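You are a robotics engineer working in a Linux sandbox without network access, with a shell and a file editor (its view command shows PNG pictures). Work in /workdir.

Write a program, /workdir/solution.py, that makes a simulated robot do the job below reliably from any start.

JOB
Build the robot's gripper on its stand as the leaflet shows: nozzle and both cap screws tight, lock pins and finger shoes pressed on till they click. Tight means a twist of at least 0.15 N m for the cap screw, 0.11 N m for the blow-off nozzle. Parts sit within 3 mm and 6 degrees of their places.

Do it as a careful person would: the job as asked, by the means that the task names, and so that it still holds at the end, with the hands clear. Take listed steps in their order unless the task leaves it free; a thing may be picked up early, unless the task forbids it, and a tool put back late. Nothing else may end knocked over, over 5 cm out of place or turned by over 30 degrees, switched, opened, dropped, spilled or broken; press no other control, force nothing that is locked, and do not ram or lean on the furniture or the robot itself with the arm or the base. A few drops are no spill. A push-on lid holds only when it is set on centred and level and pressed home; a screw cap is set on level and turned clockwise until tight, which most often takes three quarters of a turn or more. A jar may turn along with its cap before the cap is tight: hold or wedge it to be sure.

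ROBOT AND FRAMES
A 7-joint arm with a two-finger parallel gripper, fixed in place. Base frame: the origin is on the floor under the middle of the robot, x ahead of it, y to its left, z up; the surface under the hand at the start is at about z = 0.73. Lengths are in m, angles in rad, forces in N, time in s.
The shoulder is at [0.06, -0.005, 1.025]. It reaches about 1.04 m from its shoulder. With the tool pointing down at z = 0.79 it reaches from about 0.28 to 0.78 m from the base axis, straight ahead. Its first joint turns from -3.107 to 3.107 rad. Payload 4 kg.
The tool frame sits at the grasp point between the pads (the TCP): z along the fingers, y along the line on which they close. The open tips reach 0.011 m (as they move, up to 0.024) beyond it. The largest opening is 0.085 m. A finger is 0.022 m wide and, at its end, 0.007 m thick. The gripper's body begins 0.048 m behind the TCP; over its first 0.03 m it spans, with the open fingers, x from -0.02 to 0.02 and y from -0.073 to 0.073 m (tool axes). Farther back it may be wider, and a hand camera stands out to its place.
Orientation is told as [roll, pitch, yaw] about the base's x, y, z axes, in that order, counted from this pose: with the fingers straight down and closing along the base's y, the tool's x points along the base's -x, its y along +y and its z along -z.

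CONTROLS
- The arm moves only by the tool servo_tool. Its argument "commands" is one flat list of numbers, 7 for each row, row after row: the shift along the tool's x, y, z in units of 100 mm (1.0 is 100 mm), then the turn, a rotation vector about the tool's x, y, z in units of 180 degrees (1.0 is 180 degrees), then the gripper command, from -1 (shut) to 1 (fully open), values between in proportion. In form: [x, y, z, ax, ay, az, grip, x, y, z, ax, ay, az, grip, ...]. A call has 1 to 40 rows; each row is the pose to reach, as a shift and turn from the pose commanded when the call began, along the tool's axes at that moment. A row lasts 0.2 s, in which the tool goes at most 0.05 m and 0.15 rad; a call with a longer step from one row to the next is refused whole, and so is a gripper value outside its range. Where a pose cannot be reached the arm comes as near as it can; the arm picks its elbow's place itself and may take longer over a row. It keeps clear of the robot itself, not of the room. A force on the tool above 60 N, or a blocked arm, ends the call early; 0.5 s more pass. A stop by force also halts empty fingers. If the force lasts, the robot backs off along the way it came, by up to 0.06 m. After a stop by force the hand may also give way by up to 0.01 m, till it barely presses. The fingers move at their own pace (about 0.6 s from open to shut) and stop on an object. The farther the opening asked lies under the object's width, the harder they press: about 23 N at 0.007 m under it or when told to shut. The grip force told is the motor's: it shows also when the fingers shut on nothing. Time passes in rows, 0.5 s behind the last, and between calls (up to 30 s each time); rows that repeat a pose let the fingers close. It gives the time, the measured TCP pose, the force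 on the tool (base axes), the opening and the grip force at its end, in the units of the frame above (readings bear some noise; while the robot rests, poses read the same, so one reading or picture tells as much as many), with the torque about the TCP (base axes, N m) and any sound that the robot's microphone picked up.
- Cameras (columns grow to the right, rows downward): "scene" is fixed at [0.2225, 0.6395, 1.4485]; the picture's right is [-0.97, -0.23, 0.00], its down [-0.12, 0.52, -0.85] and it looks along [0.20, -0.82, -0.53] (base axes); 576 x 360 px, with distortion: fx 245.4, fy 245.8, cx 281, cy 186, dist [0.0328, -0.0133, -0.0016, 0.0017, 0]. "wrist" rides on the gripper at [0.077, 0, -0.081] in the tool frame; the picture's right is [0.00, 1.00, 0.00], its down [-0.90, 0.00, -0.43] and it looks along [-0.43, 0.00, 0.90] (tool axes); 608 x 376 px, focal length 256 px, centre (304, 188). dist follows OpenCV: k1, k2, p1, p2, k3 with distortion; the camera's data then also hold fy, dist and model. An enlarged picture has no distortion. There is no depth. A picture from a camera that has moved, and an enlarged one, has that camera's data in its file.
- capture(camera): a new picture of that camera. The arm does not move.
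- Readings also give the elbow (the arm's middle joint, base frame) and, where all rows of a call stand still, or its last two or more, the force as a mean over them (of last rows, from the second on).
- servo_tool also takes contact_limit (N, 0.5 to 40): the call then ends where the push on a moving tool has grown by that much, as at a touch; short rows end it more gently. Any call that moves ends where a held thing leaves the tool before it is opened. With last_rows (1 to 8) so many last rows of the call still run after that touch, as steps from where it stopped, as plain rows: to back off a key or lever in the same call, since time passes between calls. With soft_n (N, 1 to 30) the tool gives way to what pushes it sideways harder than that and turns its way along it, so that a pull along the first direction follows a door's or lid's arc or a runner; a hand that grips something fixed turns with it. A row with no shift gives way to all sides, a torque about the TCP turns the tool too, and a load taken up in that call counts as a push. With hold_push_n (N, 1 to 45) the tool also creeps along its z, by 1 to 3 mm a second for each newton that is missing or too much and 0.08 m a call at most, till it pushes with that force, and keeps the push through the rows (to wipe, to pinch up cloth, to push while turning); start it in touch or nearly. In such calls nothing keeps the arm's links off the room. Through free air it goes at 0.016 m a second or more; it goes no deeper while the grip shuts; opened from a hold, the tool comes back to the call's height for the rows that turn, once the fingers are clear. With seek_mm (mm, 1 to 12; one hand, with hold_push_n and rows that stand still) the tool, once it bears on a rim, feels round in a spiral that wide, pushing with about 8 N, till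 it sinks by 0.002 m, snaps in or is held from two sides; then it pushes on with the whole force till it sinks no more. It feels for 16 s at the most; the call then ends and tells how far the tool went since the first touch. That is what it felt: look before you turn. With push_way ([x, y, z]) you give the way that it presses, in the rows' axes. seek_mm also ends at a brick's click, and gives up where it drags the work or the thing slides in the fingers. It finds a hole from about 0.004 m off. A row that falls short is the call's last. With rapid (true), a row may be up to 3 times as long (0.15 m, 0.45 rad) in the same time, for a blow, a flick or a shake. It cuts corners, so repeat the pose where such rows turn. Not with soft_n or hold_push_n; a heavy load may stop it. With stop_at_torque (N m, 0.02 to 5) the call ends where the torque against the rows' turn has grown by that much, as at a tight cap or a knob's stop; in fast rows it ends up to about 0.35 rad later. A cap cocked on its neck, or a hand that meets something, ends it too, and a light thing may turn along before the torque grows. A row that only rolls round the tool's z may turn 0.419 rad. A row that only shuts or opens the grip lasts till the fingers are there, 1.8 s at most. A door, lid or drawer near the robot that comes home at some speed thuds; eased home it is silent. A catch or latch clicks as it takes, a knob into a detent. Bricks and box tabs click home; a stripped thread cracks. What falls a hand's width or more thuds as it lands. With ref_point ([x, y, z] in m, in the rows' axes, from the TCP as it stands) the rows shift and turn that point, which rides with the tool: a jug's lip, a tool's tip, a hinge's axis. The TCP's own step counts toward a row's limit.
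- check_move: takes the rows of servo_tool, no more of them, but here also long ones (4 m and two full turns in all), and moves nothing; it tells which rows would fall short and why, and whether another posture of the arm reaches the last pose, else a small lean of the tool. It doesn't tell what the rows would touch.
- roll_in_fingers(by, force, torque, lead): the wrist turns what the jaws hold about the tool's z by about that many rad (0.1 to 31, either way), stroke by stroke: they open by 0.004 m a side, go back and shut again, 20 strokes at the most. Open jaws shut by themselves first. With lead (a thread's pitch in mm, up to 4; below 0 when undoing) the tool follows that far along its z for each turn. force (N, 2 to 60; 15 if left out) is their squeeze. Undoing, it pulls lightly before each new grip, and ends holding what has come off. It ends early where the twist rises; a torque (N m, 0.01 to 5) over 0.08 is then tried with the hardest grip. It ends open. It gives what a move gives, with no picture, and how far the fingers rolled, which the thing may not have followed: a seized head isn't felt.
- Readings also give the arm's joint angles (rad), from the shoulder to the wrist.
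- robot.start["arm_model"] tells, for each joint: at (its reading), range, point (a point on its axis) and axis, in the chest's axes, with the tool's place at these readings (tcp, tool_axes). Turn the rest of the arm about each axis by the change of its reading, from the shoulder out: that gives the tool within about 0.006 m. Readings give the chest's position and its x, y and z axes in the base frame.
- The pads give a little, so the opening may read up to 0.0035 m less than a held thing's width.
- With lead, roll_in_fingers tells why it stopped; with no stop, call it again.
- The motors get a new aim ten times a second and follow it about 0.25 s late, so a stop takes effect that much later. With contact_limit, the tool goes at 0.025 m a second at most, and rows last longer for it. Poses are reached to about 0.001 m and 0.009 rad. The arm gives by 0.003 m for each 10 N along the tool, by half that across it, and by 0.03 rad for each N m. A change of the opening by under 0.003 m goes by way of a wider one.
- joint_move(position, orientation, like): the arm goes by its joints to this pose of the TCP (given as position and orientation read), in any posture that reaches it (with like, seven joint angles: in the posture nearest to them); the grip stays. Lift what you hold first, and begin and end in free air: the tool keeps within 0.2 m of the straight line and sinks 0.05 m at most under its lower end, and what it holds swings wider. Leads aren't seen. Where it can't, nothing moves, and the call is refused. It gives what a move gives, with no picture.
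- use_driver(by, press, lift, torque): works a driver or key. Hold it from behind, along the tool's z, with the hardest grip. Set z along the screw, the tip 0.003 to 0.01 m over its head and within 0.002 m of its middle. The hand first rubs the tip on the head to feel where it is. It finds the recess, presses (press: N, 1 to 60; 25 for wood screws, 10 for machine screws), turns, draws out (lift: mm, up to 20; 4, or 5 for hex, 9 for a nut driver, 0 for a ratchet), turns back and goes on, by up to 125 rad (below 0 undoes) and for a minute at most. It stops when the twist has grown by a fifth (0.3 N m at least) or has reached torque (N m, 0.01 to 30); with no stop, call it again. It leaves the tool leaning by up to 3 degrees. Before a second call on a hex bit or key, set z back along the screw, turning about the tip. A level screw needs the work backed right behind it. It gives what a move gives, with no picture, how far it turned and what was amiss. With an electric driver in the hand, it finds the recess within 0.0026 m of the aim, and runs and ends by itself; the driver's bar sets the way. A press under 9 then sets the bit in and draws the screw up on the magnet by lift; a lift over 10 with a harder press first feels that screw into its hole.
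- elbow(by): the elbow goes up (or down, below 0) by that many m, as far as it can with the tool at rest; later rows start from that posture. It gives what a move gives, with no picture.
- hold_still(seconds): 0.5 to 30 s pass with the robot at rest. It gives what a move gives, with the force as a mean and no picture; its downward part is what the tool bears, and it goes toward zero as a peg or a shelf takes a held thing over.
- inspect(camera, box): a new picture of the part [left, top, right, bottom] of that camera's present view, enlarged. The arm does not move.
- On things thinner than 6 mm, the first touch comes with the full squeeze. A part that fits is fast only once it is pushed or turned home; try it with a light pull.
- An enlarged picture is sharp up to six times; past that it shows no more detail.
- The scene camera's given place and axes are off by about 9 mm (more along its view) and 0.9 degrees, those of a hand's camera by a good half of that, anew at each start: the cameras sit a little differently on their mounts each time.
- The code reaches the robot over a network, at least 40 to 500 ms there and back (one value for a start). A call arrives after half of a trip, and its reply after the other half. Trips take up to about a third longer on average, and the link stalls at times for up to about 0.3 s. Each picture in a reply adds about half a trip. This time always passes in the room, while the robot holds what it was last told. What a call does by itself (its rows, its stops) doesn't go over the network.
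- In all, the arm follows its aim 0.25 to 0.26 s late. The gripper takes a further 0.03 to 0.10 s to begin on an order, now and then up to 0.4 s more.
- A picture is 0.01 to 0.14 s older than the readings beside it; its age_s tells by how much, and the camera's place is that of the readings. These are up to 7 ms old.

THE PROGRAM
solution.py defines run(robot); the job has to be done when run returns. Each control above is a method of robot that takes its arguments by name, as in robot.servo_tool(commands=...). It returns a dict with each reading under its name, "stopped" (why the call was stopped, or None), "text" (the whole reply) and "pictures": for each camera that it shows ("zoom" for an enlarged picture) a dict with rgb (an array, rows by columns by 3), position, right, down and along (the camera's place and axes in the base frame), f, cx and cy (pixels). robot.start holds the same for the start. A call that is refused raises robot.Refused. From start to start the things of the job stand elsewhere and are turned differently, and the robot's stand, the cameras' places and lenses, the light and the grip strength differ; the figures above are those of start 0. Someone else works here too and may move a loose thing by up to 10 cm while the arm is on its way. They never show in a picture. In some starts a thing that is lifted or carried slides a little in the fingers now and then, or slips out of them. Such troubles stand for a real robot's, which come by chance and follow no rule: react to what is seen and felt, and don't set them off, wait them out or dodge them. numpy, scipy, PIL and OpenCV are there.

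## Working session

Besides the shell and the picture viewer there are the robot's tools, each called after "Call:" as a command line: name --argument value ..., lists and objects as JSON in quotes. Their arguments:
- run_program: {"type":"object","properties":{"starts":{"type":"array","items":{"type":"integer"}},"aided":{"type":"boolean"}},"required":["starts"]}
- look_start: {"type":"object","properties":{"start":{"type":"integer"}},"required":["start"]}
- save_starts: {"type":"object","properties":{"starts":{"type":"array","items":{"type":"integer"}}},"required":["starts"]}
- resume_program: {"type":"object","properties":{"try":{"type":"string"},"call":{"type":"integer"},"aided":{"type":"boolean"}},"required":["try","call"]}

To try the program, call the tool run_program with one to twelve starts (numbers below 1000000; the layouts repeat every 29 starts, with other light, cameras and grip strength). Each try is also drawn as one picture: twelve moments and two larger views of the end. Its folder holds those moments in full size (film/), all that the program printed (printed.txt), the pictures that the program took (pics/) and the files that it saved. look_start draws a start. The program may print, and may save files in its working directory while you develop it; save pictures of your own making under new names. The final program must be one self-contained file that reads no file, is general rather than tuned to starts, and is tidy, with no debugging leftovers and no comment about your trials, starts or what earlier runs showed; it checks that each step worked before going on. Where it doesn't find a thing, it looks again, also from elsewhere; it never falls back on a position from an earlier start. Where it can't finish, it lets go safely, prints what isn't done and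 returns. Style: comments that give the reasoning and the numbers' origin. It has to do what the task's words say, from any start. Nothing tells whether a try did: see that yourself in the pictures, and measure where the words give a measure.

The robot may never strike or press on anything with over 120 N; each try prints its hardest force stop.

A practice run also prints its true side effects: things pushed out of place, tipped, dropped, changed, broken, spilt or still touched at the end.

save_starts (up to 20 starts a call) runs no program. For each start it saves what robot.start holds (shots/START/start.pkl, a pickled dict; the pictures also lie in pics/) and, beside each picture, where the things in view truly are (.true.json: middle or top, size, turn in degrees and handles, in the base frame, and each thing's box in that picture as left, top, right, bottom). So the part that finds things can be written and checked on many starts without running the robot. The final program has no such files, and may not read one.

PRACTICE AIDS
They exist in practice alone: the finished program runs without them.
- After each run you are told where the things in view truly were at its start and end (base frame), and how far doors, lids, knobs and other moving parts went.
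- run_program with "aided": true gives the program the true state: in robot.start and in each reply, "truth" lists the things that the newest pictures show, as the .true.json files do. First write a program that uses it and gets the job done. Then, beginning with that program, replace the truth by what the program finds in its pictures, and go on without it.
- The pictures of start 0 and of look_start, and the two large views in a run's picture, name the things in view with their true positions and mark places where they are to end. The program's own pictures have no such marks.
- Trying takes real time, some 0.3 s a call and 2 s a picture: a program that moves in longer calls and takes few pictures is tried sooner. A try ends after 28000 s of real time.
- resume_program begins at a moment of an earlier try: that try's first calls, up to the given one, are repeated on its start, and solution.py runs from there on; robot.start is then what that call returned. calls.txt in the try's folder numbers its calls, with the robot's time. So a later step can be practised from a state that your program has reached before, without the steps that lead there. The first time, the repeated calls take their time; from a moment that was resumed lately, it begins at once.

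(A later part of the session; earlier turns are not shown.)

Call:
run_program --starts '[29,30,31,35,36,38,42,45,49,55,73,79]' --aided true

```text
start 29: the program ran to its end; ended at 1987 s after 830 calls; force stops 0; side effects: none; picture: runs/030_start29/film.png
truly, at the start (base frame, m): adapter plate middle [0.487, -0.42, 0.737], turned 37.0 degrees; gripper body middle [0.588, -0.236, 0.756], turned 81.0 degrees; steel dowel middle [0.593, 0.122, 0.743], turned 72.0 degrees; jaw sensor middle [0.719, 0.208, 0.751], turned -109.0 degrees; gripper finger middle [0.415, -0.054, 0.758], turned 178.0 degrees; steel dowel middle [0.582, 0.342, 0.743], turned 19.0 degrees; jaw sensor middle [0.742, 0.043, 0.751], turned 175.0 degrees; gripper finger middle [0.694, -0.296, 0.758], turned -95.0 degrees; cap screw middle [0.714, 0.325, 0.735], turned -142.0 degrees; lock pin middle [0.74, 0.303, 0.747], turned 100.0 degrees; finger shoe middle [0.6, 0.261, 0.767], turned -24.0 degrees; cap screw middle [0.637, -0.078, 0.753], turned 95.0 degrees; lock pin middle [0.494, 0.068, 0.747], turned 143.0 degrees; finger shoe middle [0.627, 0.206, 0.767], turned -177.0 degrees; blow-off nozzle middle [0.653, 0.169, 0.788], turned -90.0 degrees; t-handle hex key middle [0.748, -0.235, 0.796], turned -90.0 degrees
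truly, at the end (base frame, m): adapter plate middle [0.615, -0.021, 0.777], turned -91.0 degrees; gripper body middle [0.604, -0.005, 0.81], turned -91.0 degrees; jaw sensor middle [0.583, 0.019, 0.815], turned -125.0 degrees; gripper finger middle [0.615, -0.038, 0.858], turned -91.0 degrees; jaw sensor middle [0.582, -0.029, 0.815], turned 173.0 degrees; gripper finger middle [0.616, 0.028, 0.858], turned 89.0 degrees; cap screw middle [0.614, -0.071, 0.787], turned -172.0 degrees; lock pin middle [0.614, -0.047, 0.84], turned -6.0 degrees; finger shoe middle [0.615, -0.025, 0.884], turned -92.0 degrees; cap screw middle [0.616, 0.061, 0.787], turned 116.0 degrees; lock pin middle [0.616, 0.037, 0.841], turned -145.0 degrees; finger shoe middle [0.616, 0.015, 0.884], turned -91.0 degrees; blow-off nozzle middle [0.613, -0.103, 0.815], turned -120.0 degrees; t-handle hex key middle [0.749, -0.235, 0.796], turned -90.0 degrees; leaflet middle [0.875, 0.002, 0.863], turned -90.0 degrees
830 calls, cpu 179

start 30: the program ran to its end; ended at 1707 s after 772 calls; force stops 0; side effects: none; picture: runs/030_start30/film.png
truly, at the start (base frame, m): adapter plate middle [0.587, -0.189, 0.737], turned -10.0 degrees; gripper body middle [0.602, -0.341, 0.756], turned 72.0 degrees; steel dowel middle [0.515, 0.04, 0.743], turned -145.0 degrees; jaw sensor middle [0.71, 0.198, 0.751], turned 93.0 degrees; gripper finger middle [0.728, -0.275, 0.758], turned 112.0 degrees; steel dowel middle [0.705, 0.159, 0.743], turned 94.0 degrees; jaw sensor middle [0.479, 0.168, 0.751], turned -80.0 degrees; gripper finger middle [0.775, -0.087, 0.758], turned 30.0 degrees; cap screw middle [0.611, -0.032, 0.753], turned 158.0 degrees; lock pin middle [0.78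, 0.055, 0.747], turned -43.0 degrees; finger shoe middle [0.634, 0.265, 0.767], turned -95.0 degrees; cap screw middle [0.542, -0.076, 0.743], turned -40.0 degrees; lock pin middle [0.738, 0.288, 0.747], turned 2.0 degrees; finger shoe middle [0.567, 0.227, 0.767], turned 97.0 degrees; blow-off nozzle middle [0.653, 0.219, 0.788], turned -90.0 degrees; t-handle hex key middle [0.748, -0.185, 0.796], turned -90.0 degrees
truly, at the end (base frame, m): adapter plate middle [0.615, 0.028, 0.777], turned -91.0 degrees; gripper body middle [0.604, 0.045, 0.81], turned -91.0 degrees; jaw sensor middle [0.582, 0.069, 0.815], turned 78.0 degrees; gripper finger middle [0.615, 0.012, 0.858], turned -91.0 degrees; jaw sensor middle [0.582, 0.021, 0.815], turned -109.0 degrees; gripper finger middle [0.616, 0.078, 0.858], turned 89.0 degrees; cap screw middle [0.614, -0.021, 0.787], turned -24.0 degrees; lock pin middle [0.616, 0.087, 0.84], turned -119.0 degrees; finger shoe middle [0.616, 0.065, 0.884], turned -91.0 degrees; cap screw middle [0.616, 0.111, 0.787], turned 58.0 degrees; lock pin middle [0.615, 0.003, 0.841], turned 71.0 degrees; finger shoe middle [0.615, 0.025, 0.884], turned 89.0 degrees; blow-off nozzle middle [0.614, -0.053, 0.815], turned -98.0 degrees; leaflet middle [0.931, -0.045, 0.863], turned -89.0 degrees
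772 calls, cpu 153

start 31: the program ran to its end; ended at 2089 s after 776 calls; force stops 0; side effects: none; picture: runs/030_start31/film.png
truly, at the start (base frame, m): adapter plate middle [0.434, 0.01, 0.737], turned -135.0 degrees; gripper body middle [0.654, -0.077, 0.756], turned -123.0 degrees; steel dowel middle [0.66, 0.439, 0.743], turned -38.0 degrees; jaw sensor middle [0.663, 0.199, 0.751], turned -150.0 degrees; gripper finger middle [0.834, -0.207, 0.758], turned 51.0 degrees; steel dowel middle [0.713, 0.133, 0.743], turned -8.0 degrees; jaw sensor middle [0.513, 0.14, 0.751], turned -159.0 degrees; gripper finger middle [0.599, -0.293, 0.758], turned -131.0 degrees; cap screw middle [0.695, 0.382, 0.743], turned -96.0 degrees; lock pin middle [0.484, 0.206, 0.747], turned -131.0 degrees; finger shoe middle [0.57, 0.333, 0.767], turned 18.0 degrees; cap screw middle [0.755, 0.33, 0.743], turned 28.0 degrees; lock pin middle [0.709, 0.2, 0.747], turned 50.0 degrees; finger shoe middle [0.562, 0.288, 0.767], turned -106.0 degrees; blow-off nozzle middle [0.653, 0.269, 0.788], turned -90.0 degrees; t-handle hex key middle [0.748, -0.135, 0.796], turned -90.0 degrees
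truly, at the end (base frame, m): adapter plate middle [0.615, 0.079, 0.777], turned -90.0 degrees; gripper body middle [0.603, 0.095, 0.81], turned -90.0 degrees; jaw sensor middle [0.581, 0.071, 0.815], turned -165.0 degrees; gripper finger middle [0.614, 0.062, 0.858], turned -90.0 degrees; jaw sensor middle [0.582, 0.119, 0.815], turned -174.0 degrees; gripper finger middle [0.615, 0.128, 0.858], turned 90.0 degrees; lock pin middle [0.615, 0.137, 0.841], turned -72.0 degrees; finger shoe middle [0.615, 0.115, 0.884], turned 90.0 degrees; cap screw middle [0.615, 0.161, 0.787], turned -102.0 degrees; lock pin middle [0.614, 0.053, 0.841], turned 125.0 degrees; finger shoe middle [0.614, 0.075, 0.884], turned -91.0 degrees; blow-off nozzle middle [0.615, -0.003, 0.815], turned -118.0 degrees; t-handle hex key middle [0.749, -0.135, 0.796], turned -90.0 degrees; leaflet middle [0.916, 0.091, 0.863], turned -85.0 degrees
Trouble with tightening the screws: the key does not go into the screw.
776 calls, cpu 196

start 35: the program ran to its end; ended at 3201 s after 1302 calls; force stops 0; side effects: none; picture: runs/030_start35/film.png
truly, at the start (base frame, m): adapter plate middle [0.529, -0.187, 0.737], turned -178.0 degrees; gripper body middle [0.627, -0.443, 0.756], turned -25.0 degrees; steel dowel middle [0.498, 0.062, 0.743], turned 142.0 degrees; jaw sensor middle [0.605, 0.15, 0.751], turned 33.0 degrees; gripper finger middle [0.661, -0.132, 0.758], turned -103.0 degrees; steel dowel middle [0.477, 0.121, 0.743], turned 170.0 degrees; jaw sensor middle [0.568, 0.42, 0.751], turned -35.0 degrees; gripper finger middle [0.701, -0.322, 0.758], turned -114.0 degrees; cap screw middle [0.731, 0.161, 0.743], turned -151.0 degrees; lock pin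 middle [0.668, 0.132, 0.758], turned -111.0 degrees; finger shoe middle [0.588, 0.218, 0.767], turned -140.0 degrees; cap screw middle [0.614, 0.109, 0.753], turned -44.0 degrees; lock pin middle [0.477, 0.452, 0.738], turned 23.0 degrees; finger shoe middle [0.623, 0.314, 0.767], turned 163.0 degrees; blow-off nozzle middle [0.653, 0.219, 0.788], turned -90.0 degrees; t-handle hex key middle [0.748, -0.185, 0.796], turned -90.0 degrees
truly, at the end (base frame, m): adapter plate middle [0.615, 0.029, 0.777], turned -90.0 degrees; gripper body middle [0.604, 0.045, 0.81], turned -90.0 degrees; jaw sensor middle [0.582, 0.021, 0.815], turned -57.0 degrees; gripper finger middle [0.615, 0.078, 0.858], turned 90.0 degrees; jaw sensor middle [0.582, 0.07, 0.815], turned -79.0 degrees; gripper finger middle [0.615, 0.012, 0.858], turned -90.0 degrees; lock pin middle [0.615, 0.087, 0.841], turned -36.0 degrees; finger shoe middle [0.583, 0.222, 0.767], turned -145.0 degrees; finger shoe middle [0.465, -0.295, 0.738], turned 156.0 degrees; blow-off nozzle middle [0.615, -0.053, 0.815], turned -103.0 degrees; t-handle hex key middle [0.749, -0.185, 0.796], turned -89.0 degrees
Trouble with tightening the screws: the key has slid to the finger tips.
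Trouble with mounting the left shoe: the finger shoe has left the fingers.
Trouble with mounting the left shoe: the finger shoe could not be taken up.
py", line 1746, in let_go
    arm.follow([arm.aim], opening)
    ~~~~~~~~~~^^^^^^^^^^^^^^^^^^^^
  File "solution.py", line 2154, in g
    if after: after(r, *a, **k)
              ~~~~~^^^^^^^^^^^^
  File "solution.py", line 2194, in stroke
    if REC.t > OPT.get('cap', 2700): raise RuntimeError('time cap')
                                     ^^^^^^^^^^^^^^^^^^^^^^^^^^^^^^
RuntimeError: time cap

1302 calls, cpu 600

start 36: the program ran to its end; ended at 1922 s after 785 calls; force stops 0; side effects: none; picture: runs/030_start36/film.png
truly, at the start (base frame, m): adapter plate middle [0.736, 0.031, 0.737], turned 107.0 degrees; gripper body middle [0.618, -0.211, 0.756], turned 55.0 degrees; steel dowel middle [0.658, 0.064, 0.753], turned 61.0 degrees; jaw sensor middle [0.567, -0.037, 0.748], turned 70.0 degrees; gripper finger middle [0.479, -0.093, 0.758], turned -93.0 degrees; steel dowel middle [0.74, 0.274, 0.743], turned -79.0 degrees; jaw sensor middle [0.697, 0.386, 0.751], turned -150.0 degrees; gripper finger middle [0.731, -0.376, 0.758], turned -55.0 degrees; cap screw middle [0.701, 0.251, 0.735], turned 139.0 degrees; lock pin middle [0.53, 0.407, 0.747], turned -157.0 degrees; finger shoe middle [0.644, 0.33, 0.767], turned -23.0 degrees; cap screw middle [0.637, -0.01, 0.753], turned 58.0 degrees; lock pin middle [0.46, 0.416, 0.747], turned -174.0 degrees; finger shoe middle [0.584, 0.308, 0.767], turned -30.0 degrees; blow-off nozzle middle [0.653, 0.219, 0.788], turned -90.0 degrees
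truly, at the end (base frame, m): adapter plate middle [0.615, 0.028, 0.777], turned -91.0 degrees; gripper body middle [0.604, 0.045, 0.81], turned -91.0 degrees; jaw sensor middle [0.581, 0.021, 0.815], turned -21.0 degrees; gripper finger middle [0.614, 0.011, 0.858], turned -91.0 degrees; jaw sensor middle [0.582, 0.069, 0.815], turned 179.0 degrees; gripper finger middle [0.615, 0.078, 0.858], turned 89.0 degrees; cap screw middle [0.614, -0.021, 0.787], turned -9.0 degrees; lock pin middle [0.615, 0.087, 0.841], turned -128.0 degrees; finger shoe middle [0.615, 0.024, 0.884], turned -91.0 degrees; cap screw middle [0.616, 0.111, 0.787], turned -169.0 degrees; lock pin middle [0.614, 0.003, 0.841], turned -130.0 degrees; finger shoe middle [0.615, 0.065, 0.884], turned -91.0 degrees; blow-off nozzle middle [0.614, -0.053, 0.815], turned -102.0 degrees; t-handle hex key middle [0.746, -0.186, 0.796], turned -90.0 degrees; leaflet middle [0.931, 0.07, 0.863], turned -88.0 degrees
785 calls, cpu 215

start 38: the program ran to its end; ended at 2077 s after 768 calls; force stops 0; side effects: none; picture: runs/030_start38/film.png
truly, at the start (base frame, m): adapter plate middle [0.448, -0.072, 0.737], turned 127.0 degrees; gripper body middle [0.756, -0.069, 0.756], turned 74.0 degrees; steel dowel middle [0.674, 0.269, 0.743], turned 84.0 degrees; jaw sensor middle [0.5, -0.109, 0.765], turned -66.0 degrees; gripper finger middle [0.386, -0.323, 0.758], turned 69.0 degrees; steel dowel middle [0.468, -0.094, 0.757], turned 82.0 degrees; jaw sensor middle [0.536, -0.065, 0.751], turned 6.0 degrees; gripper finger middle [0.626, -0.461, 0.758], turned 163.0 degrees; cap screw middle [0.644, 0.027, 0.743], turned 37.0 degrees; lock pin middle [0.71, 0.163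, 0.738], turned -90.0 degrees; finger shoe middle [0.564, 0.073, 0.767], turned -60.0 degrees; cap screw middle [0.606, 0.003, 0.743], turned -120.0 degrees; lock pin middle [0.644, 0.255, 0.747], turned -87.0 degrees; finger shoe middle [0.619, 0.085, 0.767], turned 171.0 degrees; blow-off nozzle middle [0.653, 0.069, 0.788], turned -90.0 degrees; t-handle hex key middle [0.748, -0.335, 0.796], turned -90.0 degrees
truly, at the end (base frame, m): adapter plate middle [0.615, -0.122, 0.777], turned -91.0 degrees; gripper body middle [0.604, -0.105, 0.81], turned -91.0 degrees; jaw sensor middle [0.583, -0.081, 0.815], turned -68.0 degrees; gripper finger middle [0.616, -0.072, 0.858], turned 89.0 degrees; jaw sensor middle [0.582, -0.129, 0.815], turned 5.0 degrees; gripper finger middle [0.615, -0.138, 0.858], turned -91.0 degrees; cap screw middle [0.614, -0.171, 0.787], turned 31.0 degrees; lock pin middle [0.615, -0.147, 0.841], turned -110.0 degrees; finger shoe middle [0.616, -0.125, 0.884], turned -91.0 degrees; cap screw middle [0.616, -0.039, 0.787], turned -143.0 degrees; lock pin middle [0.616, -0.063, 0.841], turned 106.0 degrees; finger shoe middle [0.616, -0.085, 0.884], turned 88.0 degrees; blow-off nozzle middle [0.614, -0.203, 0.815], turned -101.0 degrees; t-handle hex key middle [0.746, -0.335, 0.796], turned -90.0 degrees; leaflet middle [0.947, -0.172, 0.863], turned -90.0 degrees
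768 calls, cpu 153

start 42: the program ran to its end; ended at 1938 s after 865 calls; force stops 0; side effects: none; picture: runs/030_start42/film.png
truly, at the start (base frame, m): adapter plate middle [0.124, -0.696, 0.737], turned 157.0 degrees; gripper body middle [0.363, -0.298, 0.756], turned -125.0 degrees; steel dowel middle [0.707, -0.338, 0.743], turned 111.0 degrees; jaw sensor middle [0.386, -0.475, 0.761], turned 28.0 degrees; gripper finger middle [0.321, -0.456, 0.758], turned -33.0 degrees; steel dowel middle [0.727, -0.123, 0.743], turned 127.0 degrees; jaw sensor middle [0.619, -0.105, 0.751], turned -20.0 degrees; gripper finger middle [0.283, -0.497, 0.758], turned 0.0 degrees; cap screw middle [0.645, -0.081, 0.743], turned 95.0 degrees; lock pin middle [0.503, -0.244, 0.756], turned -159.0 degrees; finger shoe middle [0.65, -0.198, 0.767], turned -167.0 degrees; cap screw middle [0.516, -0.466, 0.743], turned 65.0 degrees; lock pin middle [0.742, -0.282, 0.747], turned 154.0 degrees; finger shoe middle [0.579, -0.231, 0.767], turned -108.0 degrees; blow-off nozzle middle [0.617, -0.307, 0.788], turned -135.0 degrees; t-handle hex key middle [0.398, -0.66, 0.796], turned -135.0 degrees
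truly, at the end (base frame, m): adapter plate middle [0.455, -0.414, 0.777], turned -135.0 degrees; gripper body middle [0.459, -0.396, 0.81], turned -135.0 degrees; jaw sensor middle [0.46, -0.363, 0.815], turned 27.0 degrees; gripper finger middle [0.49, -0.38, 0.858], turned 46.0 degrees; jaw sensor middle [0.426, -0.397, 0.815], turned -20.0 degrees; gripper finger middle [0.443, -0.427, 0.858], turned -135.0 degrees; cap screw middle [0.513, -0.356, 0.787], turned 87.0 degrees; lock pin middle [0.496, -0.373, 0.841], turned -161.0 degrees; finger shoe middle [0.481, -0.389, 0.884], turned -135.0 degrees; cap screw middle [0.42, -0.45, 0.787], turned -34.0 degrees; lock pin middle [0.437, -0.433, 0.84], turned 34.0 degrees; finger shoe middle [0.452, -0.418, 0.884], turned -134.0 degrees; blow-off nozzle middle [0.398, -0.472, 0.815], turned -158.0 degrees; t-handle hex key middle [0.397, -0.66, 0.796], turned -135.0 degrees; leaflet middle [0.635, -0.659, 0.863], turned -127.0 degrees
Trouble with tightening the screws: the key has slid to the finger tips.
Trouble with tightening the screws: the key has slid to the finger tips.
865 calls, cpu 171

start 45: the program ran to its end; ended at 2017 s after 854 calls; force stops 0; side effects: none; picture: runs/030_start45/film.png
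truly, at the start (base frame, m): adapter plate middle [0.648, -0.42, 0.737], turned -120.0 degrees; gripper body middle [0.51, -0.355, 0.756], turned -91.0 degrees; steel dowel middle [0.798, 0.144, 0.743], turned 54.0 degrees; jaw sensor middle [0.625, -0.003, 0.751], turned 49.0 degrees; gripper finger middle [0.721, -0.28, 0.758], turned 29.0 degrees; jaw sensor middle [0.538, -0.2, 0.751], turned 47.0 degrees; gripper finger middle [0.815, -0.424, 0.758], turned 163.0 degrees; cap screw middle [0.559, 0.112, 0.743], turned -28.0 degrees; lock pin middle [0.75, -0.099, 0.747], turned 118.0 degrees; finger shoe middle [0.688, 0.195, 0.767], turned 107.0 degrees; cap screw middle [0.6, -0.191, 0.743], turned 25.0 degrees; lock pin middle [0.672, -0.192, 0.758], turned 133.0 degrees; finger shoe middle [0.672, 0.125, 0.767], turned -137.0 degrees; blow-off nozzle middle [0.703, 0.069, 0.788], turned -90.0 degrees
truly, at the end (base frame, m): adapter plate middle [0.665, -0.122, 0.777], turned -90.0 degrees; gripper body middle [0.654, -0.105, 0.81], turned -90.0 degrees; jaw sensor middle [0.632, -0.081, 0.815], turned 64.0 degrees; gripper finger middle [0.665, -0.072, 0.858], turned 90.0 degrees; jaw sensor middle [0.632, -0.129, 0.815], turned 61.0 degrees; gripper finger middle [0.665, -0.138, 0.858], turned -90.0 degrees; lock pin middle [0.664, -0.147, 0.841], turned 42.0 degrees; finger shoe middle [0.665, -0.085, 0.884], turned 90.0 degrees; cap screw middle [0.665, -0.171, 0.787], turned -80.0 degrees; lock pin middle [0.665, -0.063, 0.841], turned 58.0 degrees; finger shoe middle [0.665, -0.125, 0.884], turned 90.0 degrees; blow-off nozzle middle [0.664, -0.203, 0.815], turned -98.0 degrees; t-handle hex key middle [0.799, -0.334, 0.796], turned -87.0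 degrees; leaflet middle [0.956, -0.171, 0.863], turned -87.0 degrees
Trouble with mounting the right finger: there is no free way for the hand.
854 calls, cpu 222

start 49: the program ran to its end; ended at 2099 s after 871 calls; force stops 0; side effects: none; picture: runs/030_start49/film.png
truly, at the start (base frame, m): adapter plate middle [0.339, -0.299, 0.737], turned 47.0 degrees; gripper body middle [0.13, -0.722, 0.756], turned 144.0 degrees; steel dowel middle [0.507, -0.411, 0.753], turned -63.0 degrees; jaw sensor middle [0.467, -0.396, 0.761], turned 179.0 degrees; gripper finger middle [0.22, -0.673, 0.758], turned 149.0 degrees; steel dowel middle [0.328, -0.309, 0.742], turned 138.0 degrees; jaw sensor middle [0.331, -0.247, 0.751], turned 37.0 degrees; gripper finger middle [0.438, -0.588, 0.758], turned 94.0 degrees; cap screw middle [0.579, -0.135, 0.743], turned -164.0 degrees; lock pin middle [0.489, -0.242, 0.747], turned 34.0 degrees; finger shoe middle [0.534, -0.277, 0.767], turned 135.0 degrees; cap screw middle [0.452, -0.297, 0.743], turned 152.0 degrees; lock pin middle [0.738, -0.374, 0.747], turned 82.0 degrees; finger shoe middle [0.616, -0.26, 0.767], turned 110.0 degrees; blow-off nozzle middle [0.581, -0.342, 0.788], turned -135.0 degrees
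truly, at the end (base frame, m): adapter plate middle [0.42, -0.45, 0.777], turned -135.0 degrees; gripper body middle [0.424, -0.43, 0.81], turned -135.0 degrees; jaw sensor middle [0.425, -0.398, 0.815], turned -146.0 degrees; gripper finger middle [0.455, -0.415, 0.858], turned 45.0 degrees; jaw sensor middle [0.392, -0.432, 0.815], turned 37.0 degrees; gripper finger middle [0.409, -0.461, 0.858], turned -135.0 degrees; lock pin middle [0.402, -0.468, 0.841], turned 109.0 degrees; finger shoe middle [0.418, -0.452, 0.884], turned 45.0 degrees; cap screw middle [0.385, -0.485, 0.787], turned 97.0 degrees; finger shoe middle [0.446, -0.424, 0.884], turned 46.0 degrees; blow-off nozzle middle [0.363, -0.508, 0.815], turned -160.0 degrees; t-handle hex key middle [0.362, -0.693, 0.796], turned -135.0 degrees; leaflet middle [0.571, -0.727, 0.863], turned -139.0 degrees
871 calls, cpu 262

start 55: the program ran to its end; ended at 2286 s after 1055 calls; force stops 0; side effects: none; picture: runs/030_start55/film.png
truly, at the start (base frame, m): adapter plate middle [0.593, -0.293, 0.737], turned -165.0 degrees; gripper body middle [0.711, -0.061, 0.758], turned -66.0 degrees; steel dowel middle [0.527, 0.041, 0.743], turned -26.0 degrees; jaw sensor middle [0.523, -0.045, 0.751], turned 123.0 degrees; gripper finger middle [0.602, -0.405, 0.758], turned -177.0 degrees; steel dowel middle [0.537, 0.088, 0.743], turned 143.0 degrees; jaw sensor middle [0.724, 0.274, 0.751], turned -124.0 degrees; gripper finger middle [0.742, -0.365, 0.758], turned -178.0 degrees; cap screw middle [0.479, 0.209, 0.743], turned -105.0 degrees; lock pin middle [0.512, 0.287, 0.747], turned 117.0 degrees; finger shoe middle [0.64, 0.26, 0.767], turned -68.0 degrees; cap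 screw middle [0.486, -0.008, 0.743], turned -131.0 degrees; lock pin middle [0.4, 0.286, 0.747], turned -172.0 degrees; finger shoe middle [0.607, 0.214, 0.767], turned -77.0 degrees; blow-off nozzle middle [0.653, 0.169, 0.788], turned -90.0 degrees
truly, at the end (base frame, m): adapter plate middle [0.614, -0.022, 0.777], turned -91.0 degrees; gripper body middle [0.604, -0.005, 0.81], turned -91.0 degrees; jaw sensor middle [0.583, 0.019, 0.815], turned 122.0 degrees; gripper finger middle [0.614, -0.038, 0.858], turned -91.0 degrees; jaw sensor middle [0.582, -0.029, 0.815], turned -155.0 degrees; gripper finger middle [0.616, 0.028, 0.858], turned 89.0 degrees; cap screw middle [0.616, 0.061, 0.787], turned -42.0 degrees; lock pin middle [0.614, -0.047, 0.841], turned -147.0 degrees; finger shoe middle [0.615, -0.025, 0.884], turned -91.0 degrees; cap screw middle [0.614, -0.071, 0.787], turned 125.0 degrees; lock pin middle [0.616, 0.037, 0.841], turned -127.0 degrees; finger shoe middle [0.616, 0.015, 0.884], turned -91.0 degrees; blow-off nozzle middle [0.613, -0.103, 0.815], turned -121.0 degrees; t-handle hex key middle [0.748, -0.235, 0.796], turned -90.0 degrees; leaflet middle [0.923, 0.0, 0.863], turned -94.0 degrees
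Trouble with putting the key back: the hex key stays 28 mm above its place.
Trouble with mounting the left finger: the finger has left the fingers.
1055 calls, cpu 219

start 73: the program ran to its end; ended at 1686 s after 706 calls; force stops 0; side effects: none; picture: runs/030_start73/film.png
truly, at the start (base frame, m): adapter plate middle [0.522, -0.249, 0.737], turned -120.0 degrees; gripper body middle [0.654, -0.251, 0.756], turned -96.0 degrees; steel dowel middle [0.625, 0.076, 0.753], turned -51.0 degrees; jaw sensor middle [0.776, 0.112, 0.751], turned -58.0 degrees; gripper finger middle [0.669, -0.431, 0.758], turned -73.0 degrees; steel dowel middle [0.532, -0.048, 0.743], turned 135.0 degrees; jaw sensor middle [0.604, 0.399, 0.751], turned -176.0 degrees; gripper finger middle [0.879, -0.291, 0.758], turned 45.0 degrees; cap screw middle [0.499, -0.044, 0.743], turned 30.0 degrees; lock pin middle [0.464, 0.276, 0.747], turned -148.0 degrees; finger shoe middle [0.596, 0.242, 0.767], turned -82.0 degrees; cap screw middle [0.639, -0.119, 0.753], turned -119.0 degrees; lock pin middle [0.445, 0.151, 0.747], turned 131.0 degrees; finger shoe middle [0.66, 0.226, 0.767], turned 15.0 degrees; blow-off nozzle middle [0.653, 0.169, 0.788], turned -90.0 degrees
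truly, at the end (base frame, m): adapter plate middle [0.615, -0.022, 0.777], turned -91.0 degrees; gripper body middle [0.604, -0.005, 0.81], turned -91.0 degrees; jaw sensor middle [0.581, -0.029, 0.815], turned -74.0 degrees; gripper finger middle [0.615, 0.028, 0.858], turned 90.0 degrees; jaw sensor middle [0.582, 0.019, 0.815], turned 153.0 degrees; gripper finger middle [0.614, -0.039, 0.858], turned -91.0 degrees; cap screw middle [0.614, -0.071, 0.787], turned -69.0 degrees; lock pin middle [0.614, -0.047, 0.841], turned 92.0 degrees; finger shoe middle [0.615, 0.015, 0.884], turned -91.0 degrees; finger shoe middle [0.614, -0.026, 0.884], turned -90.0 degrees; blow-off nozzle middle [0.614, -0.103, 0.815], turned -117.0 degrees; t-handle hex key middle [0.746, -0.236, 0.796], turned -90.0 degrees; leaflet middle [0.926, 0.084, 0.863], turned -97.0 degrees
Trouble with clearing the stand: there is no free way for the hand.
706 calls, cpu 152

start 79: the program ran to its end; ended at 1704 s after 730 calls; force stops 0; side effects: none; picture: runs/030_start79/film.png
truly, at the start (base frame, m): adapter plate middle [0.39, -0.21, 0.737], turned -144.0 degrees; gripper body middle [0.637, -0.408, 0.756], turned -80.0 degrees; steel dowel middle [0.497, 0.114, 0.743], turned -51.0 degrees; jaw sensor middle [0.51, -0.014, 0.751], turned -2.0 degrees; gripper finger middle [0.786, -0.19, 0.758], turned 66.0 degrees; steel dowel middle [0.626, -0.056, 0.753], turned 91.0 degrees; jaw sensor middle [0.507, 0.084, 0.751], turned 80.0 degrees; gripper finger middle [0.903, -0.452, 0.758], turned -172.0 degrees; cap screw middle [0.711, -0.191, 0.743], turned 64.0 degrees; lock pin middle [0.691, 0.309, 0.747], turned -173.0 degrees; finger shoe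 middle [0.606, 0.207, 0.767], turned 99.0 degrees; cap screw middle [0.632, -0.183, 0.753], turned -122.0 degrees; lock pin middle [0.588, 0.025, 0.747], turned -13.0 degrees; finger shoe middle [0.604, 0.104, 0.767], turned 134.0 degrees; blow-off nozzle middle [0.653, 0.069, 0.788], turned -90.0 degrees
truly, at the end (base frame, m): adapter plate middle [0.615, -0.122, 0.777], turned -90.0 degrees; gripper body middle [0.604, -0.105, 0.81], turned -90.0 degrees; jaw sensor middle [0.582, -0.128, 0.815], turned -2.0 degrees; gripper finger middle [0.615, -0.138, 0.858], turned -90.0 degrees; jaw sensor middle [0.583, -0.081, 0.815], turned 65.0 degrees; gripper finger middle [0.615, -0.072, 0.858], turned 90.0 degrees; cap screw middle [0.615, -0.171, 0.787], turned -21.0 degrees; lock pin middle [0.615, -0.063, 0.841], turned 66.0 degrees; finger shoe middle [0.615, -0.085, 0.884], turned 90.0 degrees; cap screw middle [0.616, -0.039, 0.787], turned -164.0 degrees; lock pin middle [0.615, -0.147, 0.841], turned -13.0 degrees; finger shoe middle [0.615, -0.125, 0.884], turned 90.0 degrees; blow-off nozzle middle [0.614, -0.203, 0.815], turned -100.0 degrees; t-handle hex key middle [0.746, -0.335, 0.796], turned -90.0 degrees; leaflet middle [0.941, -0.177, 0.863], turned -86.0 degrees
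730 calls, cpu 175
```

```bash
cd /workdir; awk '/mounting the left shoe/{f=1} f' runs/030_start35/trace.txt | cut -c1-210 | head -120
```

```text
[822 1997s cpu186] == 18 mounting the left shoe
[828 2010s cpu187]  measure finger shoe [-269.    8.   38.] b0.94 err [-0.1 -0.6  1. ] dyaw 0.5 tilt 0/0
[828 2010s cpu187]  measure finger shoe [-269.    8.   38.] b0.93 err [-0.1 -0.6  0.6] dyaw 0.5 tilt 0/0
[828 2010s cpu187]  plan 0/0 w16 o28/28 c0.1/0.0 at[ 0. -6.]
[835 2024s cpu187]  pick True width 16.1
[836 2028s cpu188]    . servo_tool {} | heard: thud, thud | stopped in row 16: the held thing left the tool; the commanded pose is now the measured one 
[836 2028s cpu188] !! TROUBLE <run_path>.Trouble: the finger shoe has left the fingers
[838 2032s cpu188]  discover finger shoe
[850 2053s cpu192]  measure finger shoe [-176.  -32.   38.] b0.31 err [-0.2 -0.9  1.1] dyaw -0.3 tilt 0/0
[850 2053s cpu192]  measure finger shoe [-176.  -32.   38.] b0.33 err [-0.2 -0.9  0.6] dyaw -0.3 tilt 0/0
[850 2053s cpu196]  measure finger shoe [-176.  -32.   38.] b0.31 err [-0.2 -0.9  1.1] dyaw -0.3 tilt 0/0
[850 2053s cpu196]  measure finger shoe [-176.  -32.   38.] b0.33 err [-0.2 -0.9  0.6] dyaw -0.3 tilt 0/0
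[850 2053s cpu196]  discover finger shoe
[898 2148s cpu212]  measure finger shoe [-122. -182.    7.] b0.34 err [-0.2 -0.3 -1.3] dyaw 2.9 tilt 0/90
[898 2148s cpu213]  measure finger shoe [-121. -183.    9.] b0.52 err [-1.5 -0.9  1.5] dyaw 3.5 tilt 0/90
[898 2148s cpu214]  measure finger shoe [-122. -182.    8.] b0.90 err [-0.4 -0.4  0.2] dyaw 44.0 tilt 90/90
[898 2148s cpu214]  measure finger shoe [-122. -182.    8.] b0.89 err [-0.4 -0.4  0. ] dyaw 56.4 tilt 90/90
[900 2155s cpu215]  discover finger shoe [-122. -182.    8.] b0.89
[904 2162s cpu215]  measure finger shoe [-122. -182.    9.] b0.93 err [-0.4 -0.4  0.8] dyaw 2.2 tilt 90/90
[904 2162s cpu215]  measure finger shoe [-122. -182.    8.] b0.90 err [-0.5 -0.4  0. ] dyaw -45.0 tilt 90/90
[906 2167s cpu216] == 18 mounting the left shoe
[910 2174s cpu216]  measure finger [-33.   0. 129.] b0.84 err [-0.3 -0.5  0.7] dyaw -0.6 tilt 0/0
[910 2174s cpu216]  sits finger True
[916 2185s cpu217]  measure finger shoe [-122. -182.    9.] b0.90 err [-0.4 -0.5  0.5] dyaw 64.7 tilt 90/90
[916 2185s cpu217]  measure finger shoe [-122. -182.    8.] b0.88 err [-0.5 -0.5  0. ] dyaw -78.4 tilt 90/90
[918 2191s cpu218]  plan NONE
[918 2191s cpu231]  plan NONE
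[918 2191s cpu232]  plan NONE
[918 2191s cpu233]  plan NONE
[918 2191s cpu233]  plan NONE
[918 2191s cpu234]  plan NONE
[918 2191s cpu235]  plan NONE
[918 2191s cpu235]  plan NONE
[918 2191s cpu236]  plan NONE
[918 2191s cpu237]  plan NONE
[918 2191s cpu237]  plan NONE
[918 2191s cpu238]  plan NONE
[918 2191s cpu239]  plan NONE
[918 2191s cpu240]  plan NONE
[918 2191s cpu240]  plan NONE
[918 2191s cpu240]  rescue 3/3 w24 o36/36 c0.0/0.0 at[ 3. -5.]
[925 2224s cpu240]  pick True width 23.9
[927 2230s cpu241]  hold [0. 0. 0.] 0.0deg err [-0.9 -0.1  0.2] dyaw -29.1 tilt 90/90
[931 2236s cpu241]  lowered [ 0.1 -0.2 -0.2] F [-0.5 -0.4  5.2]
[938 2247s cpu241]  measure finger shoe [ 340. -150.    8.] b0.88 err [-0.3 -0.5  0.3] dyaw 21.2 tilt 90/90
[938 2247s cpu241]  measure finger shoe [ 340. -150.    8.] b0.87 err [-0.3 -0.5  0. ] dyaw -10.6 tilt 90/90
[940 2254s cpu242]  plan NONE
[940 2254s cpu254]  plan NONE
[940 2254s cpu254]  plan NONE
[940 2254s cpu255]  plan NONE
[940 2254s cpu256]  plan NONE
[940 2254s cpu256]  plan NONE
[940 2254s cpu257]  plan NONE
[940 2254s cpu258]  plan NONE
[940 2254s cpu258]  plan NONE
[940 2254s cpu259]  plan NONE
[940 2254s cpu260]  plan NONE
[940 2254s cpu260]  plan NONE
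[940 2254s cpu261]  plan NONE
[940 2254s cpu262]  plan NONE
[940 2254s cpu263]  plan NONE
[940 2254s cpu263]  rescue 0/0 w24 o38/36 c0.0/0.0 at[ 1. -5.]
[947 2286s cpu263]  pick True width 24.0
[949 2288s cpu263]  hold [0. 0. 0.] 0.0deg err [-0.8 -0.2 -0.1] dyaw -72.8 tilt 90/90
[952 2293s cpu263]    . servo_tool {'contact_limit': 7} | stopped in row 6: the force on the tool changed by as much as was asked; the commanded pose now lies on the row's line, as far along as the tool got 
[952 2293s cpu263]  lowered [-0.3  0.2  0.2] F [-0.6  0.4  1. ]
[960 2306s cpu263]  measure finger shoe [ 340. -150.    9.] b0.90 err [-1.1 -0.3  0.8] dyaw -18.6 tilt 90/90
[960 2306s cpu263]  measure finger shoe [ 340. -150.    8.] b0.85 err [-1.  -0.2  0.1] dyaw -58.9 tilt 90/90
[962 2313s cpu264]  plan NONE
[962 2313s cpu276]  plan NONE
[962 2313s cpu276]  plan NONE
[962 2313s cpu277]  plan NONE
[962 2313s cpu278]  plan NONE
[962 2313s cpu278]  plan NONE
[962 2313s cpu279]  plan NONE
[962 2313s cpu280]  plan NONE
[962 2313s cpu280]  plan NONE
[962 2313s cpu281]  plan NONE
[962 2313s cpu282]  plan NONE
[962 2313s cpu282]  plan NONE
[962 2313s cpu283]  plan NONE
[962 2313s cpu284]  plan NONE
[962 2313s cpu284]  plan NONE
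[962 2313s cpu284]  rescue 2/2 w24 o37/36 c0.0/0.0 at[ 2. -5.]
[970 2346s cpu285]  pick True width 23.7
[972 2348s cpu285]  hold [0. 0. 0.] 0.0deg err [-0.8 -0.  -0.3] dyaw -12.0 tilt 90/90
[975 2352s cpu285]  lowered [-0.  -0.2 -0.2] F [-1.5  0.8  5.4]
[984 2366s cpu285]  measure finger shoe [ 341. -150.    9.] b0.85 err [-0.3 -0.8  0.8] dyaw -23.2 tilt 90/90
[984 2366s cpu285]  measure finger shoe [ 340. -150.    8.] b0.84 err [-0.2 -0.5  0. ] dyaw -59.3 tilt 90/90
[986 2373s cpu286]  plan NONE
[986 2373s cpu297]  plan NONE
[986 2373s cpu298]  plan NONE
[986 2373s cpu299]  plan NONE
[986 2373s cpu299]  plan NONE
[986 2373s cpu300]  plan NONE
[986 2373s cpu301]  plan NONE
[986 2373s cpu302]  plan NONE
[986 2373s cpu302]  plan NONE
[986 2373s cpu303]  plan NONE
[986 2373s cpu304]  plan NONE
[986 2373s cpu304]  plan NONE
[986 2373s cpu305]  plan NONE
[986 2373s cpu306]  plan NONE
[986 2373s cpu306]  plan NONE
[986 2373s cpu306]  rescue 1/1 w24 o37/36 c0.0/0.0 at[-4. -5.]
[993 2405s cpu306]  pick True width 24.1
[995 2407s cpu306]  hold [0. 0. 0.] 0.0deg err [-0.6 -0.7 -0.2] dyaw -84.6 tilt 90/90
[998 2412s cpu307]  lowered [ 0.  -0.8 -0.1] F [-0.6  0.9  6. ]
[1007 2425s cpu307]  measure finger shoe [ 341. -150.    8.] b0.89 err [-0.8 -0.4  0.2] dyaw -25.8 tilt 90/90
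[1007 2425s cpu307]  measure finger shoe [ 341. -150.    8.] b0.87 err [-0.7 -0.3  0. ] dyaw -63.7 tilt 90/90
[1009 2432s cpu308]  plan NONE
[1009 2432s cpu319]  plan NONE
[1009 2432s cpu320]  plan NONE
[1009 2432s cpu321]  plan NONE
[1009 2432s cpu321]  plan NONE
[1009 2432s cpu322]  plan NONE
[1009 2432s cpu323]  plan NONE
[1009 2432s cpu323]  plan NONE
[1009 2432s cpu324]  plan NONE
[1009 2432s cpu325]  plan NONE
```

```bash
cd /workdir; for s in 45 73; do echo == $s; grep -n -B8 -A14 'TROUBLE' runs/030_start$s/trace.txt | cut -c1-200; done; echo == 55;  grep -n -B10 -A16 'TROUBLE' runs/030_start55/trace.txt | cut -c1-200
```

```text
== 45
338-[696 1685s cpu187] == 15 mounting the right finger
339-[700 1696s cpu188]  measure finger [319. 150.  28.] b0.84 err [-0.9  0.1  0.2] dyaw -0.2 tilt 0/0
340-[700 1696s cpu189]  measure finger [319. 150.  28.] b0.84 err [-0.9  0.1  0. ] dyaw -0.2 tilt 0/0
341-[700 1696s cpu191]  plan NONE
342-[700 1696s cpu206]  plan 0/0 w24 o36/36 c0.2/0.3 at[ 0. -8.]
343-[700 1696s cpu206]  rescue 40/40 w24 o35/36 c0.0/1.1 at[-0. -8.]
344-[709 1728s cpu207]  pick True width 24.1
345-[709 1728s cpu208]  path NONE
346:[709 1728s cpu208] !! TROUBLE <run_path>.Trouble: there is no free way for the hand
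347-[712 1738s cpu208]  hold [0. 0. 0.] 0.0deg err [-0.9  0.2 -0.5] dyaw 0.8 tilt 0/1
348-[716 1745s cpu208]    . servo_tool {'contact_limit': 7} | stopped in row 6: the force on the tool changed by as much as was asked; the commanded pose now lies on the row's line, as far along as th
349-[716 1745s cpu208]  lowered [-0.4  0.8 -0.2] F [-0.7  0.3 -0.2]
350-[718 1749s cpu208] == 15 mounting the right finger
351-[722 1756s cpu209]  measure gripper body [ -0. -12.  80.] b0.53 err [-1.   0.4 -0.6] dyaw -0.4 tilt 0/0
352-[722 1756s cpu209]  sits gripper body True
353-[726 1763s cpu209]  measure finger [ 180. -191.   28.] b0.80 err [-1.   0.6  0.1] dyaw 0.1 tilt 0/0
354-[726 1763s cpu210]  measure finger [ 180. -191.   28.] b0.81 err [-1.   0.7  0. ] dyaw 0.1 tilt 0/0
355-[726 1763s cpu210]  plan 0/0 w12 o24/24 c0.0/0.2 at[ 0. -8.]
356-[736 1781s cpu210]  pick True width 11.9
357-[738 1786s cpu210]  hold [0. 0. 0.] 0.0deg err [-0.2  0.7  0.1] dyaw -0.5 tilt 0/0
358-[742 1793s cpu210]  lowered [0.2 0.1 0.3] F [0.2 3.  2.5]
359-[748 1803s cpu211]  measure finger [ 33.  -1. 129.] b0.61 err [-0.6  0.3  1.1] dyaw -0.5 tilt 0/0
360-[748 1803s cpu211]  sits finger True
== 73
23-[81 178s cpu52]  lowered [ 0.7 -0.1 -2.3] F [-0.4  1.1 -0.6]
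24-[87 187s cpu53]  measure dowel [-82.  15.  23.] b0.87 err [4.4 0.9 0.2] tilt 26/0
25-[87 187s cpu53]  measure dowel [-81.  16.  23.] b0.00 err [ 5.6 -0.3  0.4] tilt 30/0
26-[87 187s cpu62]  plan NONE
27-[87 187s cpu86]  plan 3/8 w10 o22/22 c0.1/0.0 at[ 0. -7.]
28-[87 187s cpu86]  rescue 7/7 w10 o18/22 c0.0/0.4 at[ 6. -4.]
29-[95 230s cpu86]  pick True width 9.5
30-[95 230s cpu86]  path NONE
31:[95 230s cpu86] !! TROUBLE <run_path>.Trouble: there is no free way for the hand
32-[98 239s cpu87]  hold [0. 0. 0.] 0.0deg err [ 1.7 -1.2 -0.8] tilt 0/10
33-[102 245s cpu87]  lowered [ 0.7 -0.3 -0.5] F [-1.1 -0.2  5.4]
34-[105 250s cpu87] == 1 clearing the stand
35-[105 250s cpu87] == 2 mounting the plate
36-[109 256s cpu87]  measure adapter plate [243. -94.   6.] b0.76 err [-1.1  1.  -1.3] dyaw -0.3 tilt 0/0
37-[109 256s cpu88]  measure adapter plate [243. -94.   7.] b0.79 err [-1.1  1.2  0. ] dyaw -0.3 tilt 0/0
38-[109 256s cpu88]  plan 0/0 w54 o66/66 c0.3/0.2 at[ 0. -4.]
39-[118 273s cpu88]  pick True width 54.0
40-[120 278s cpu88]  hold [0. 0. 0.] 0.0deg err [-1.2  0.6 -0.7] dyaw -0.4 tilt 0/0
41-[124 285s cpu88]    . servo_tool {'contact_limit': 7} | stopped in row 13: the force on the tool changed by as much as was asked; the commanded pose now lies on the row's line, as far along as the 
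42-[124 285s cpu88]  lowered [ 0.3 -0.5 -0.4] F [-0.6 -0.1 -1.5]
43-[130 296s cpu89]  measure adapter plate [16.  0. 46.] b0.80 err [-0.7  1.1 -0.8] dyaw -0.0 tilt 0/0
44-[130 296s cpu89]  sits adapter plate True
45-[130 296s cpu89] == 3 mounting the left dowel
== 55
281-[559 1196s cpu100]  measure hex key [ 340. -191.    9.] b0.67 err [-0.1  0.6 -0. ] dyaw 0.4 tilt 90/90
282-[559 1196s cpu101]  plan 45/45 w72 o84/84 c0.8/1.9 at[ 7. -4.]>22/22 w18 o30/30 c1.2/0.6 at[  0. -18.]
283-[568 1214s cpu101]  pick True width 72.2
284-[571 1229s cpu102]    . servo_tool {'contact_limit': 2} | stopped in row 18: the force on the tool changed by as much as was asked; the commanded pose now lies on the row's line, as far along as t
285-[572 1230s cpu102]  press 2 None z 28.7 F [0.2 0.5 2.2]
286-[574 1232s cpu102]  tip [-0.5  0.   0.5] 0.0deg err [-5.2  3.4  0.6] dyaw -0.3 tilt 0/4
287-[579 1243s cpu102]    . servo_tool {'contact_limit': 7} | stopped in row 9: the force on the tool changed by as much as was asked; the commanded pose now lies on the row's line, as far along as th
288-[580 1245s cpu102]  press 5 None z 34.0 F [-1.7  0.6  5.6]
289-[581 1262s cpu102]    . servo_tool {'hold_push_n': 10, 'seek_mm': 4} | the tool went since the first touch: [-0.0029, -0.0022, -0.0023] 
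290-[581 1262s cpu102]  press 10 None z 31.9 F [-0.6  0.3  7.8]
291:[581 1262s cpu102] !! TROUBLE <run_path>.Trouble: the hex key stays 28 mm above its place
292-[584 1275s cpu103]    . servo_tool {'contact_limit': 2} | stopped in row 21: the force on the tool changed by as much as was asked; the commanded pose now lies on the row's line, as far along as t
293-[585 1276s cpu103]  press 2 None z 26.2 F [0.2 0.5 1.4]
294-[587 1278s cpu103]  tip [ 1.3  0.  -1.3] 0.0deg err [-9.8  6.2  0.2] dyaw -0.5 tilt 0/10
295-[592 1289s cpu103]    . servo_tool {'contact_limit': 7} | stopped in row 9: the force on the tool changed by as much as was asked; the commanded pose now lies on the row's line, as far along as th
296-[593 1291s cpu103]  press 5 None z 33.8 F [-0.8  0.2  5.5]
297-[594 1303s cpu103]    . servo_tool {'hold_push_n': 10, 'seek_mm': 4} | the tool went since the first touch: [0.0045, -0.0016, -0.0401] | stopped in row 2: it sank and bears again, or is held from 
298-[594 1303s cpu103]  press 10 None z -5.1 F [-0.8 -0.4  1.2]
299-[594 1303s cpu103]  lowered [10.3 -9.5 -9.1] F [-0.8 -0.4  1.2]
300-[596 1307s cpu103] == 9 putting the key back
301-[602 1316s cpu104]  measure hex key [235. 142.  57.] b0.09 err [ -30.1 -124.8   47.7] dyaw 17.6 tilt 0/90
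302-[602 1316s cpu104]  measure hex key [235. 140.  66.] b0.09 err [ -32.6 -124.9   57. ] dyaw 23.9 tilt 0/90
303-[602 1316s cpu109]  discover hex key
304-[612 1340s cpu115]  measure hex key [160. 156.  63.] b0.39 err [-17.  -49.3  53.7] dyaw -0.1 tilt 180/90
305-[612 1340s cpu115]  measure hex key [160. 155.  62.] b0.37 err [-17.2 -49.1  53. ] dyaw -0.1 tilt 180/90
306-[612 1340s cpu121]  discover hex key [160. 155.  62.] b0.37
307-[616 1351s cpu121]  measure hex key [160. 155.  63.] b0.39 err [-17.5 -49.3  53.9] dyaw -0.2 tilt 180/90
--
392-[873 1955s cpu199]  plan 15/15 w24 o36/36 c0.4/0.3 at[ 0. -8.]>0/0 w12 o24/24 c0.0/0.0 at[ 0. -8.]
393-[880 1967s cpu199]  pick True width 24.1
394-[882 1973s cpu200]  hold [0. 0. 0.] 0.0deg err [0.2 0.7 2.4] dyaw 0.1 tilt 0/3
395-[885 1978s cpu200]    . servo_tool {'contact_limit': 7} | stopped in row 5: the force on the tool changed by as much as was asked; the commanded pose now lies on the row's line, as far along as th
396-[885 1978s cpu200]  lowered [ 0.5 -1.2  3. ] F [ 0.4 -0.3 -0.3]
397-[891 1987s cpu200]  measure finger [ 222. -110.   28.] b0.83 err [-0.3  0.8  0.1] dyaw 0.4 tilt 0/0
398-[891 1987s cpu200]  measure finger [ 222. -110.   28.] b0.83 err [-0.3  0.8  0. ] dyaw 0.4 tilt 0/0
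399-[891 1987s cpu200]  plan 0/0 w12 o24/24 c0.0/0.0 at[ 0. -8.]
400-[898 1999s cpu200]  pick True width 11.9
401-[899 2003s cpu201]    . servo_tool {} | heard: thud | stopped in row 14: the held thing left the tool; the commanded pose is now the measured one 
402:[899 2003s cpu201] !! TROUBLE <run_path>.Trouble: the finger has left the fingers
403-[901 2007s cpu201]  discover finger
404-[907 2013s cpu203]  discover finger [197. -92.  28.] b0.80
405-[911 2020s cpu203]  measure finger [197. -93.  28.] b0.85 err [-0.   0.7 -0.1] dyaw 0.1 tilt 0/0
406-[911 2020s cpu203]  measure finger [197. -93.  28.] b0.84 err [-0.   0.7  0. ] dyaw 0.0 tilt 0/0
407-[911 2020s cpu203] == 14 mounting the left finger
408-[915 2027s cpu204]  measure gripper body [  0. -11.  80.] b0.74 err [ 0.9  0.4 -0.5] dyaw -0.1 tilt 0/0
409-[915 2027s cpu204]  sits gripper body True
410-[921 2037s cpu204]  measure finger [197. -92.  28.] b0.84 err [ 0.1  0.8 -0. ] dyaw 0.2 tilt 0/0
411-[921 2037s cpu205]  measure finger [197. -92.  28.] b0.84 err [0.1 0.8 0. ] dyaw 0.2 tilt 0/0
412-[921 2037s cpu205]  plan 0/0 w12 o24/24 c0.0/0.0 at[ 0. -8.]
413-[928 2049s cpu205]  pick True width 12.2
414-[930 2054s cpu206]  hold [0. 0. 0.] 0.0deg err [ 0.6  0.9 -0.3] dyaw -0.1 tilt 0/0
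415-[933 2059s cpu206]  lowered [-0.1 -0.3  0. ] F [-1.2  0.3  3.7]
416-[940 2069s cpu206]  measure finger [-33.   0. 128.] b0.84 err [-0.   1.1 -0.1] dyaw 0.4 tilt 0/0
417-[940 2069s cpu206]  sits finger True
418-[940 2069s cpu206] == 15 mounting the right finger
```

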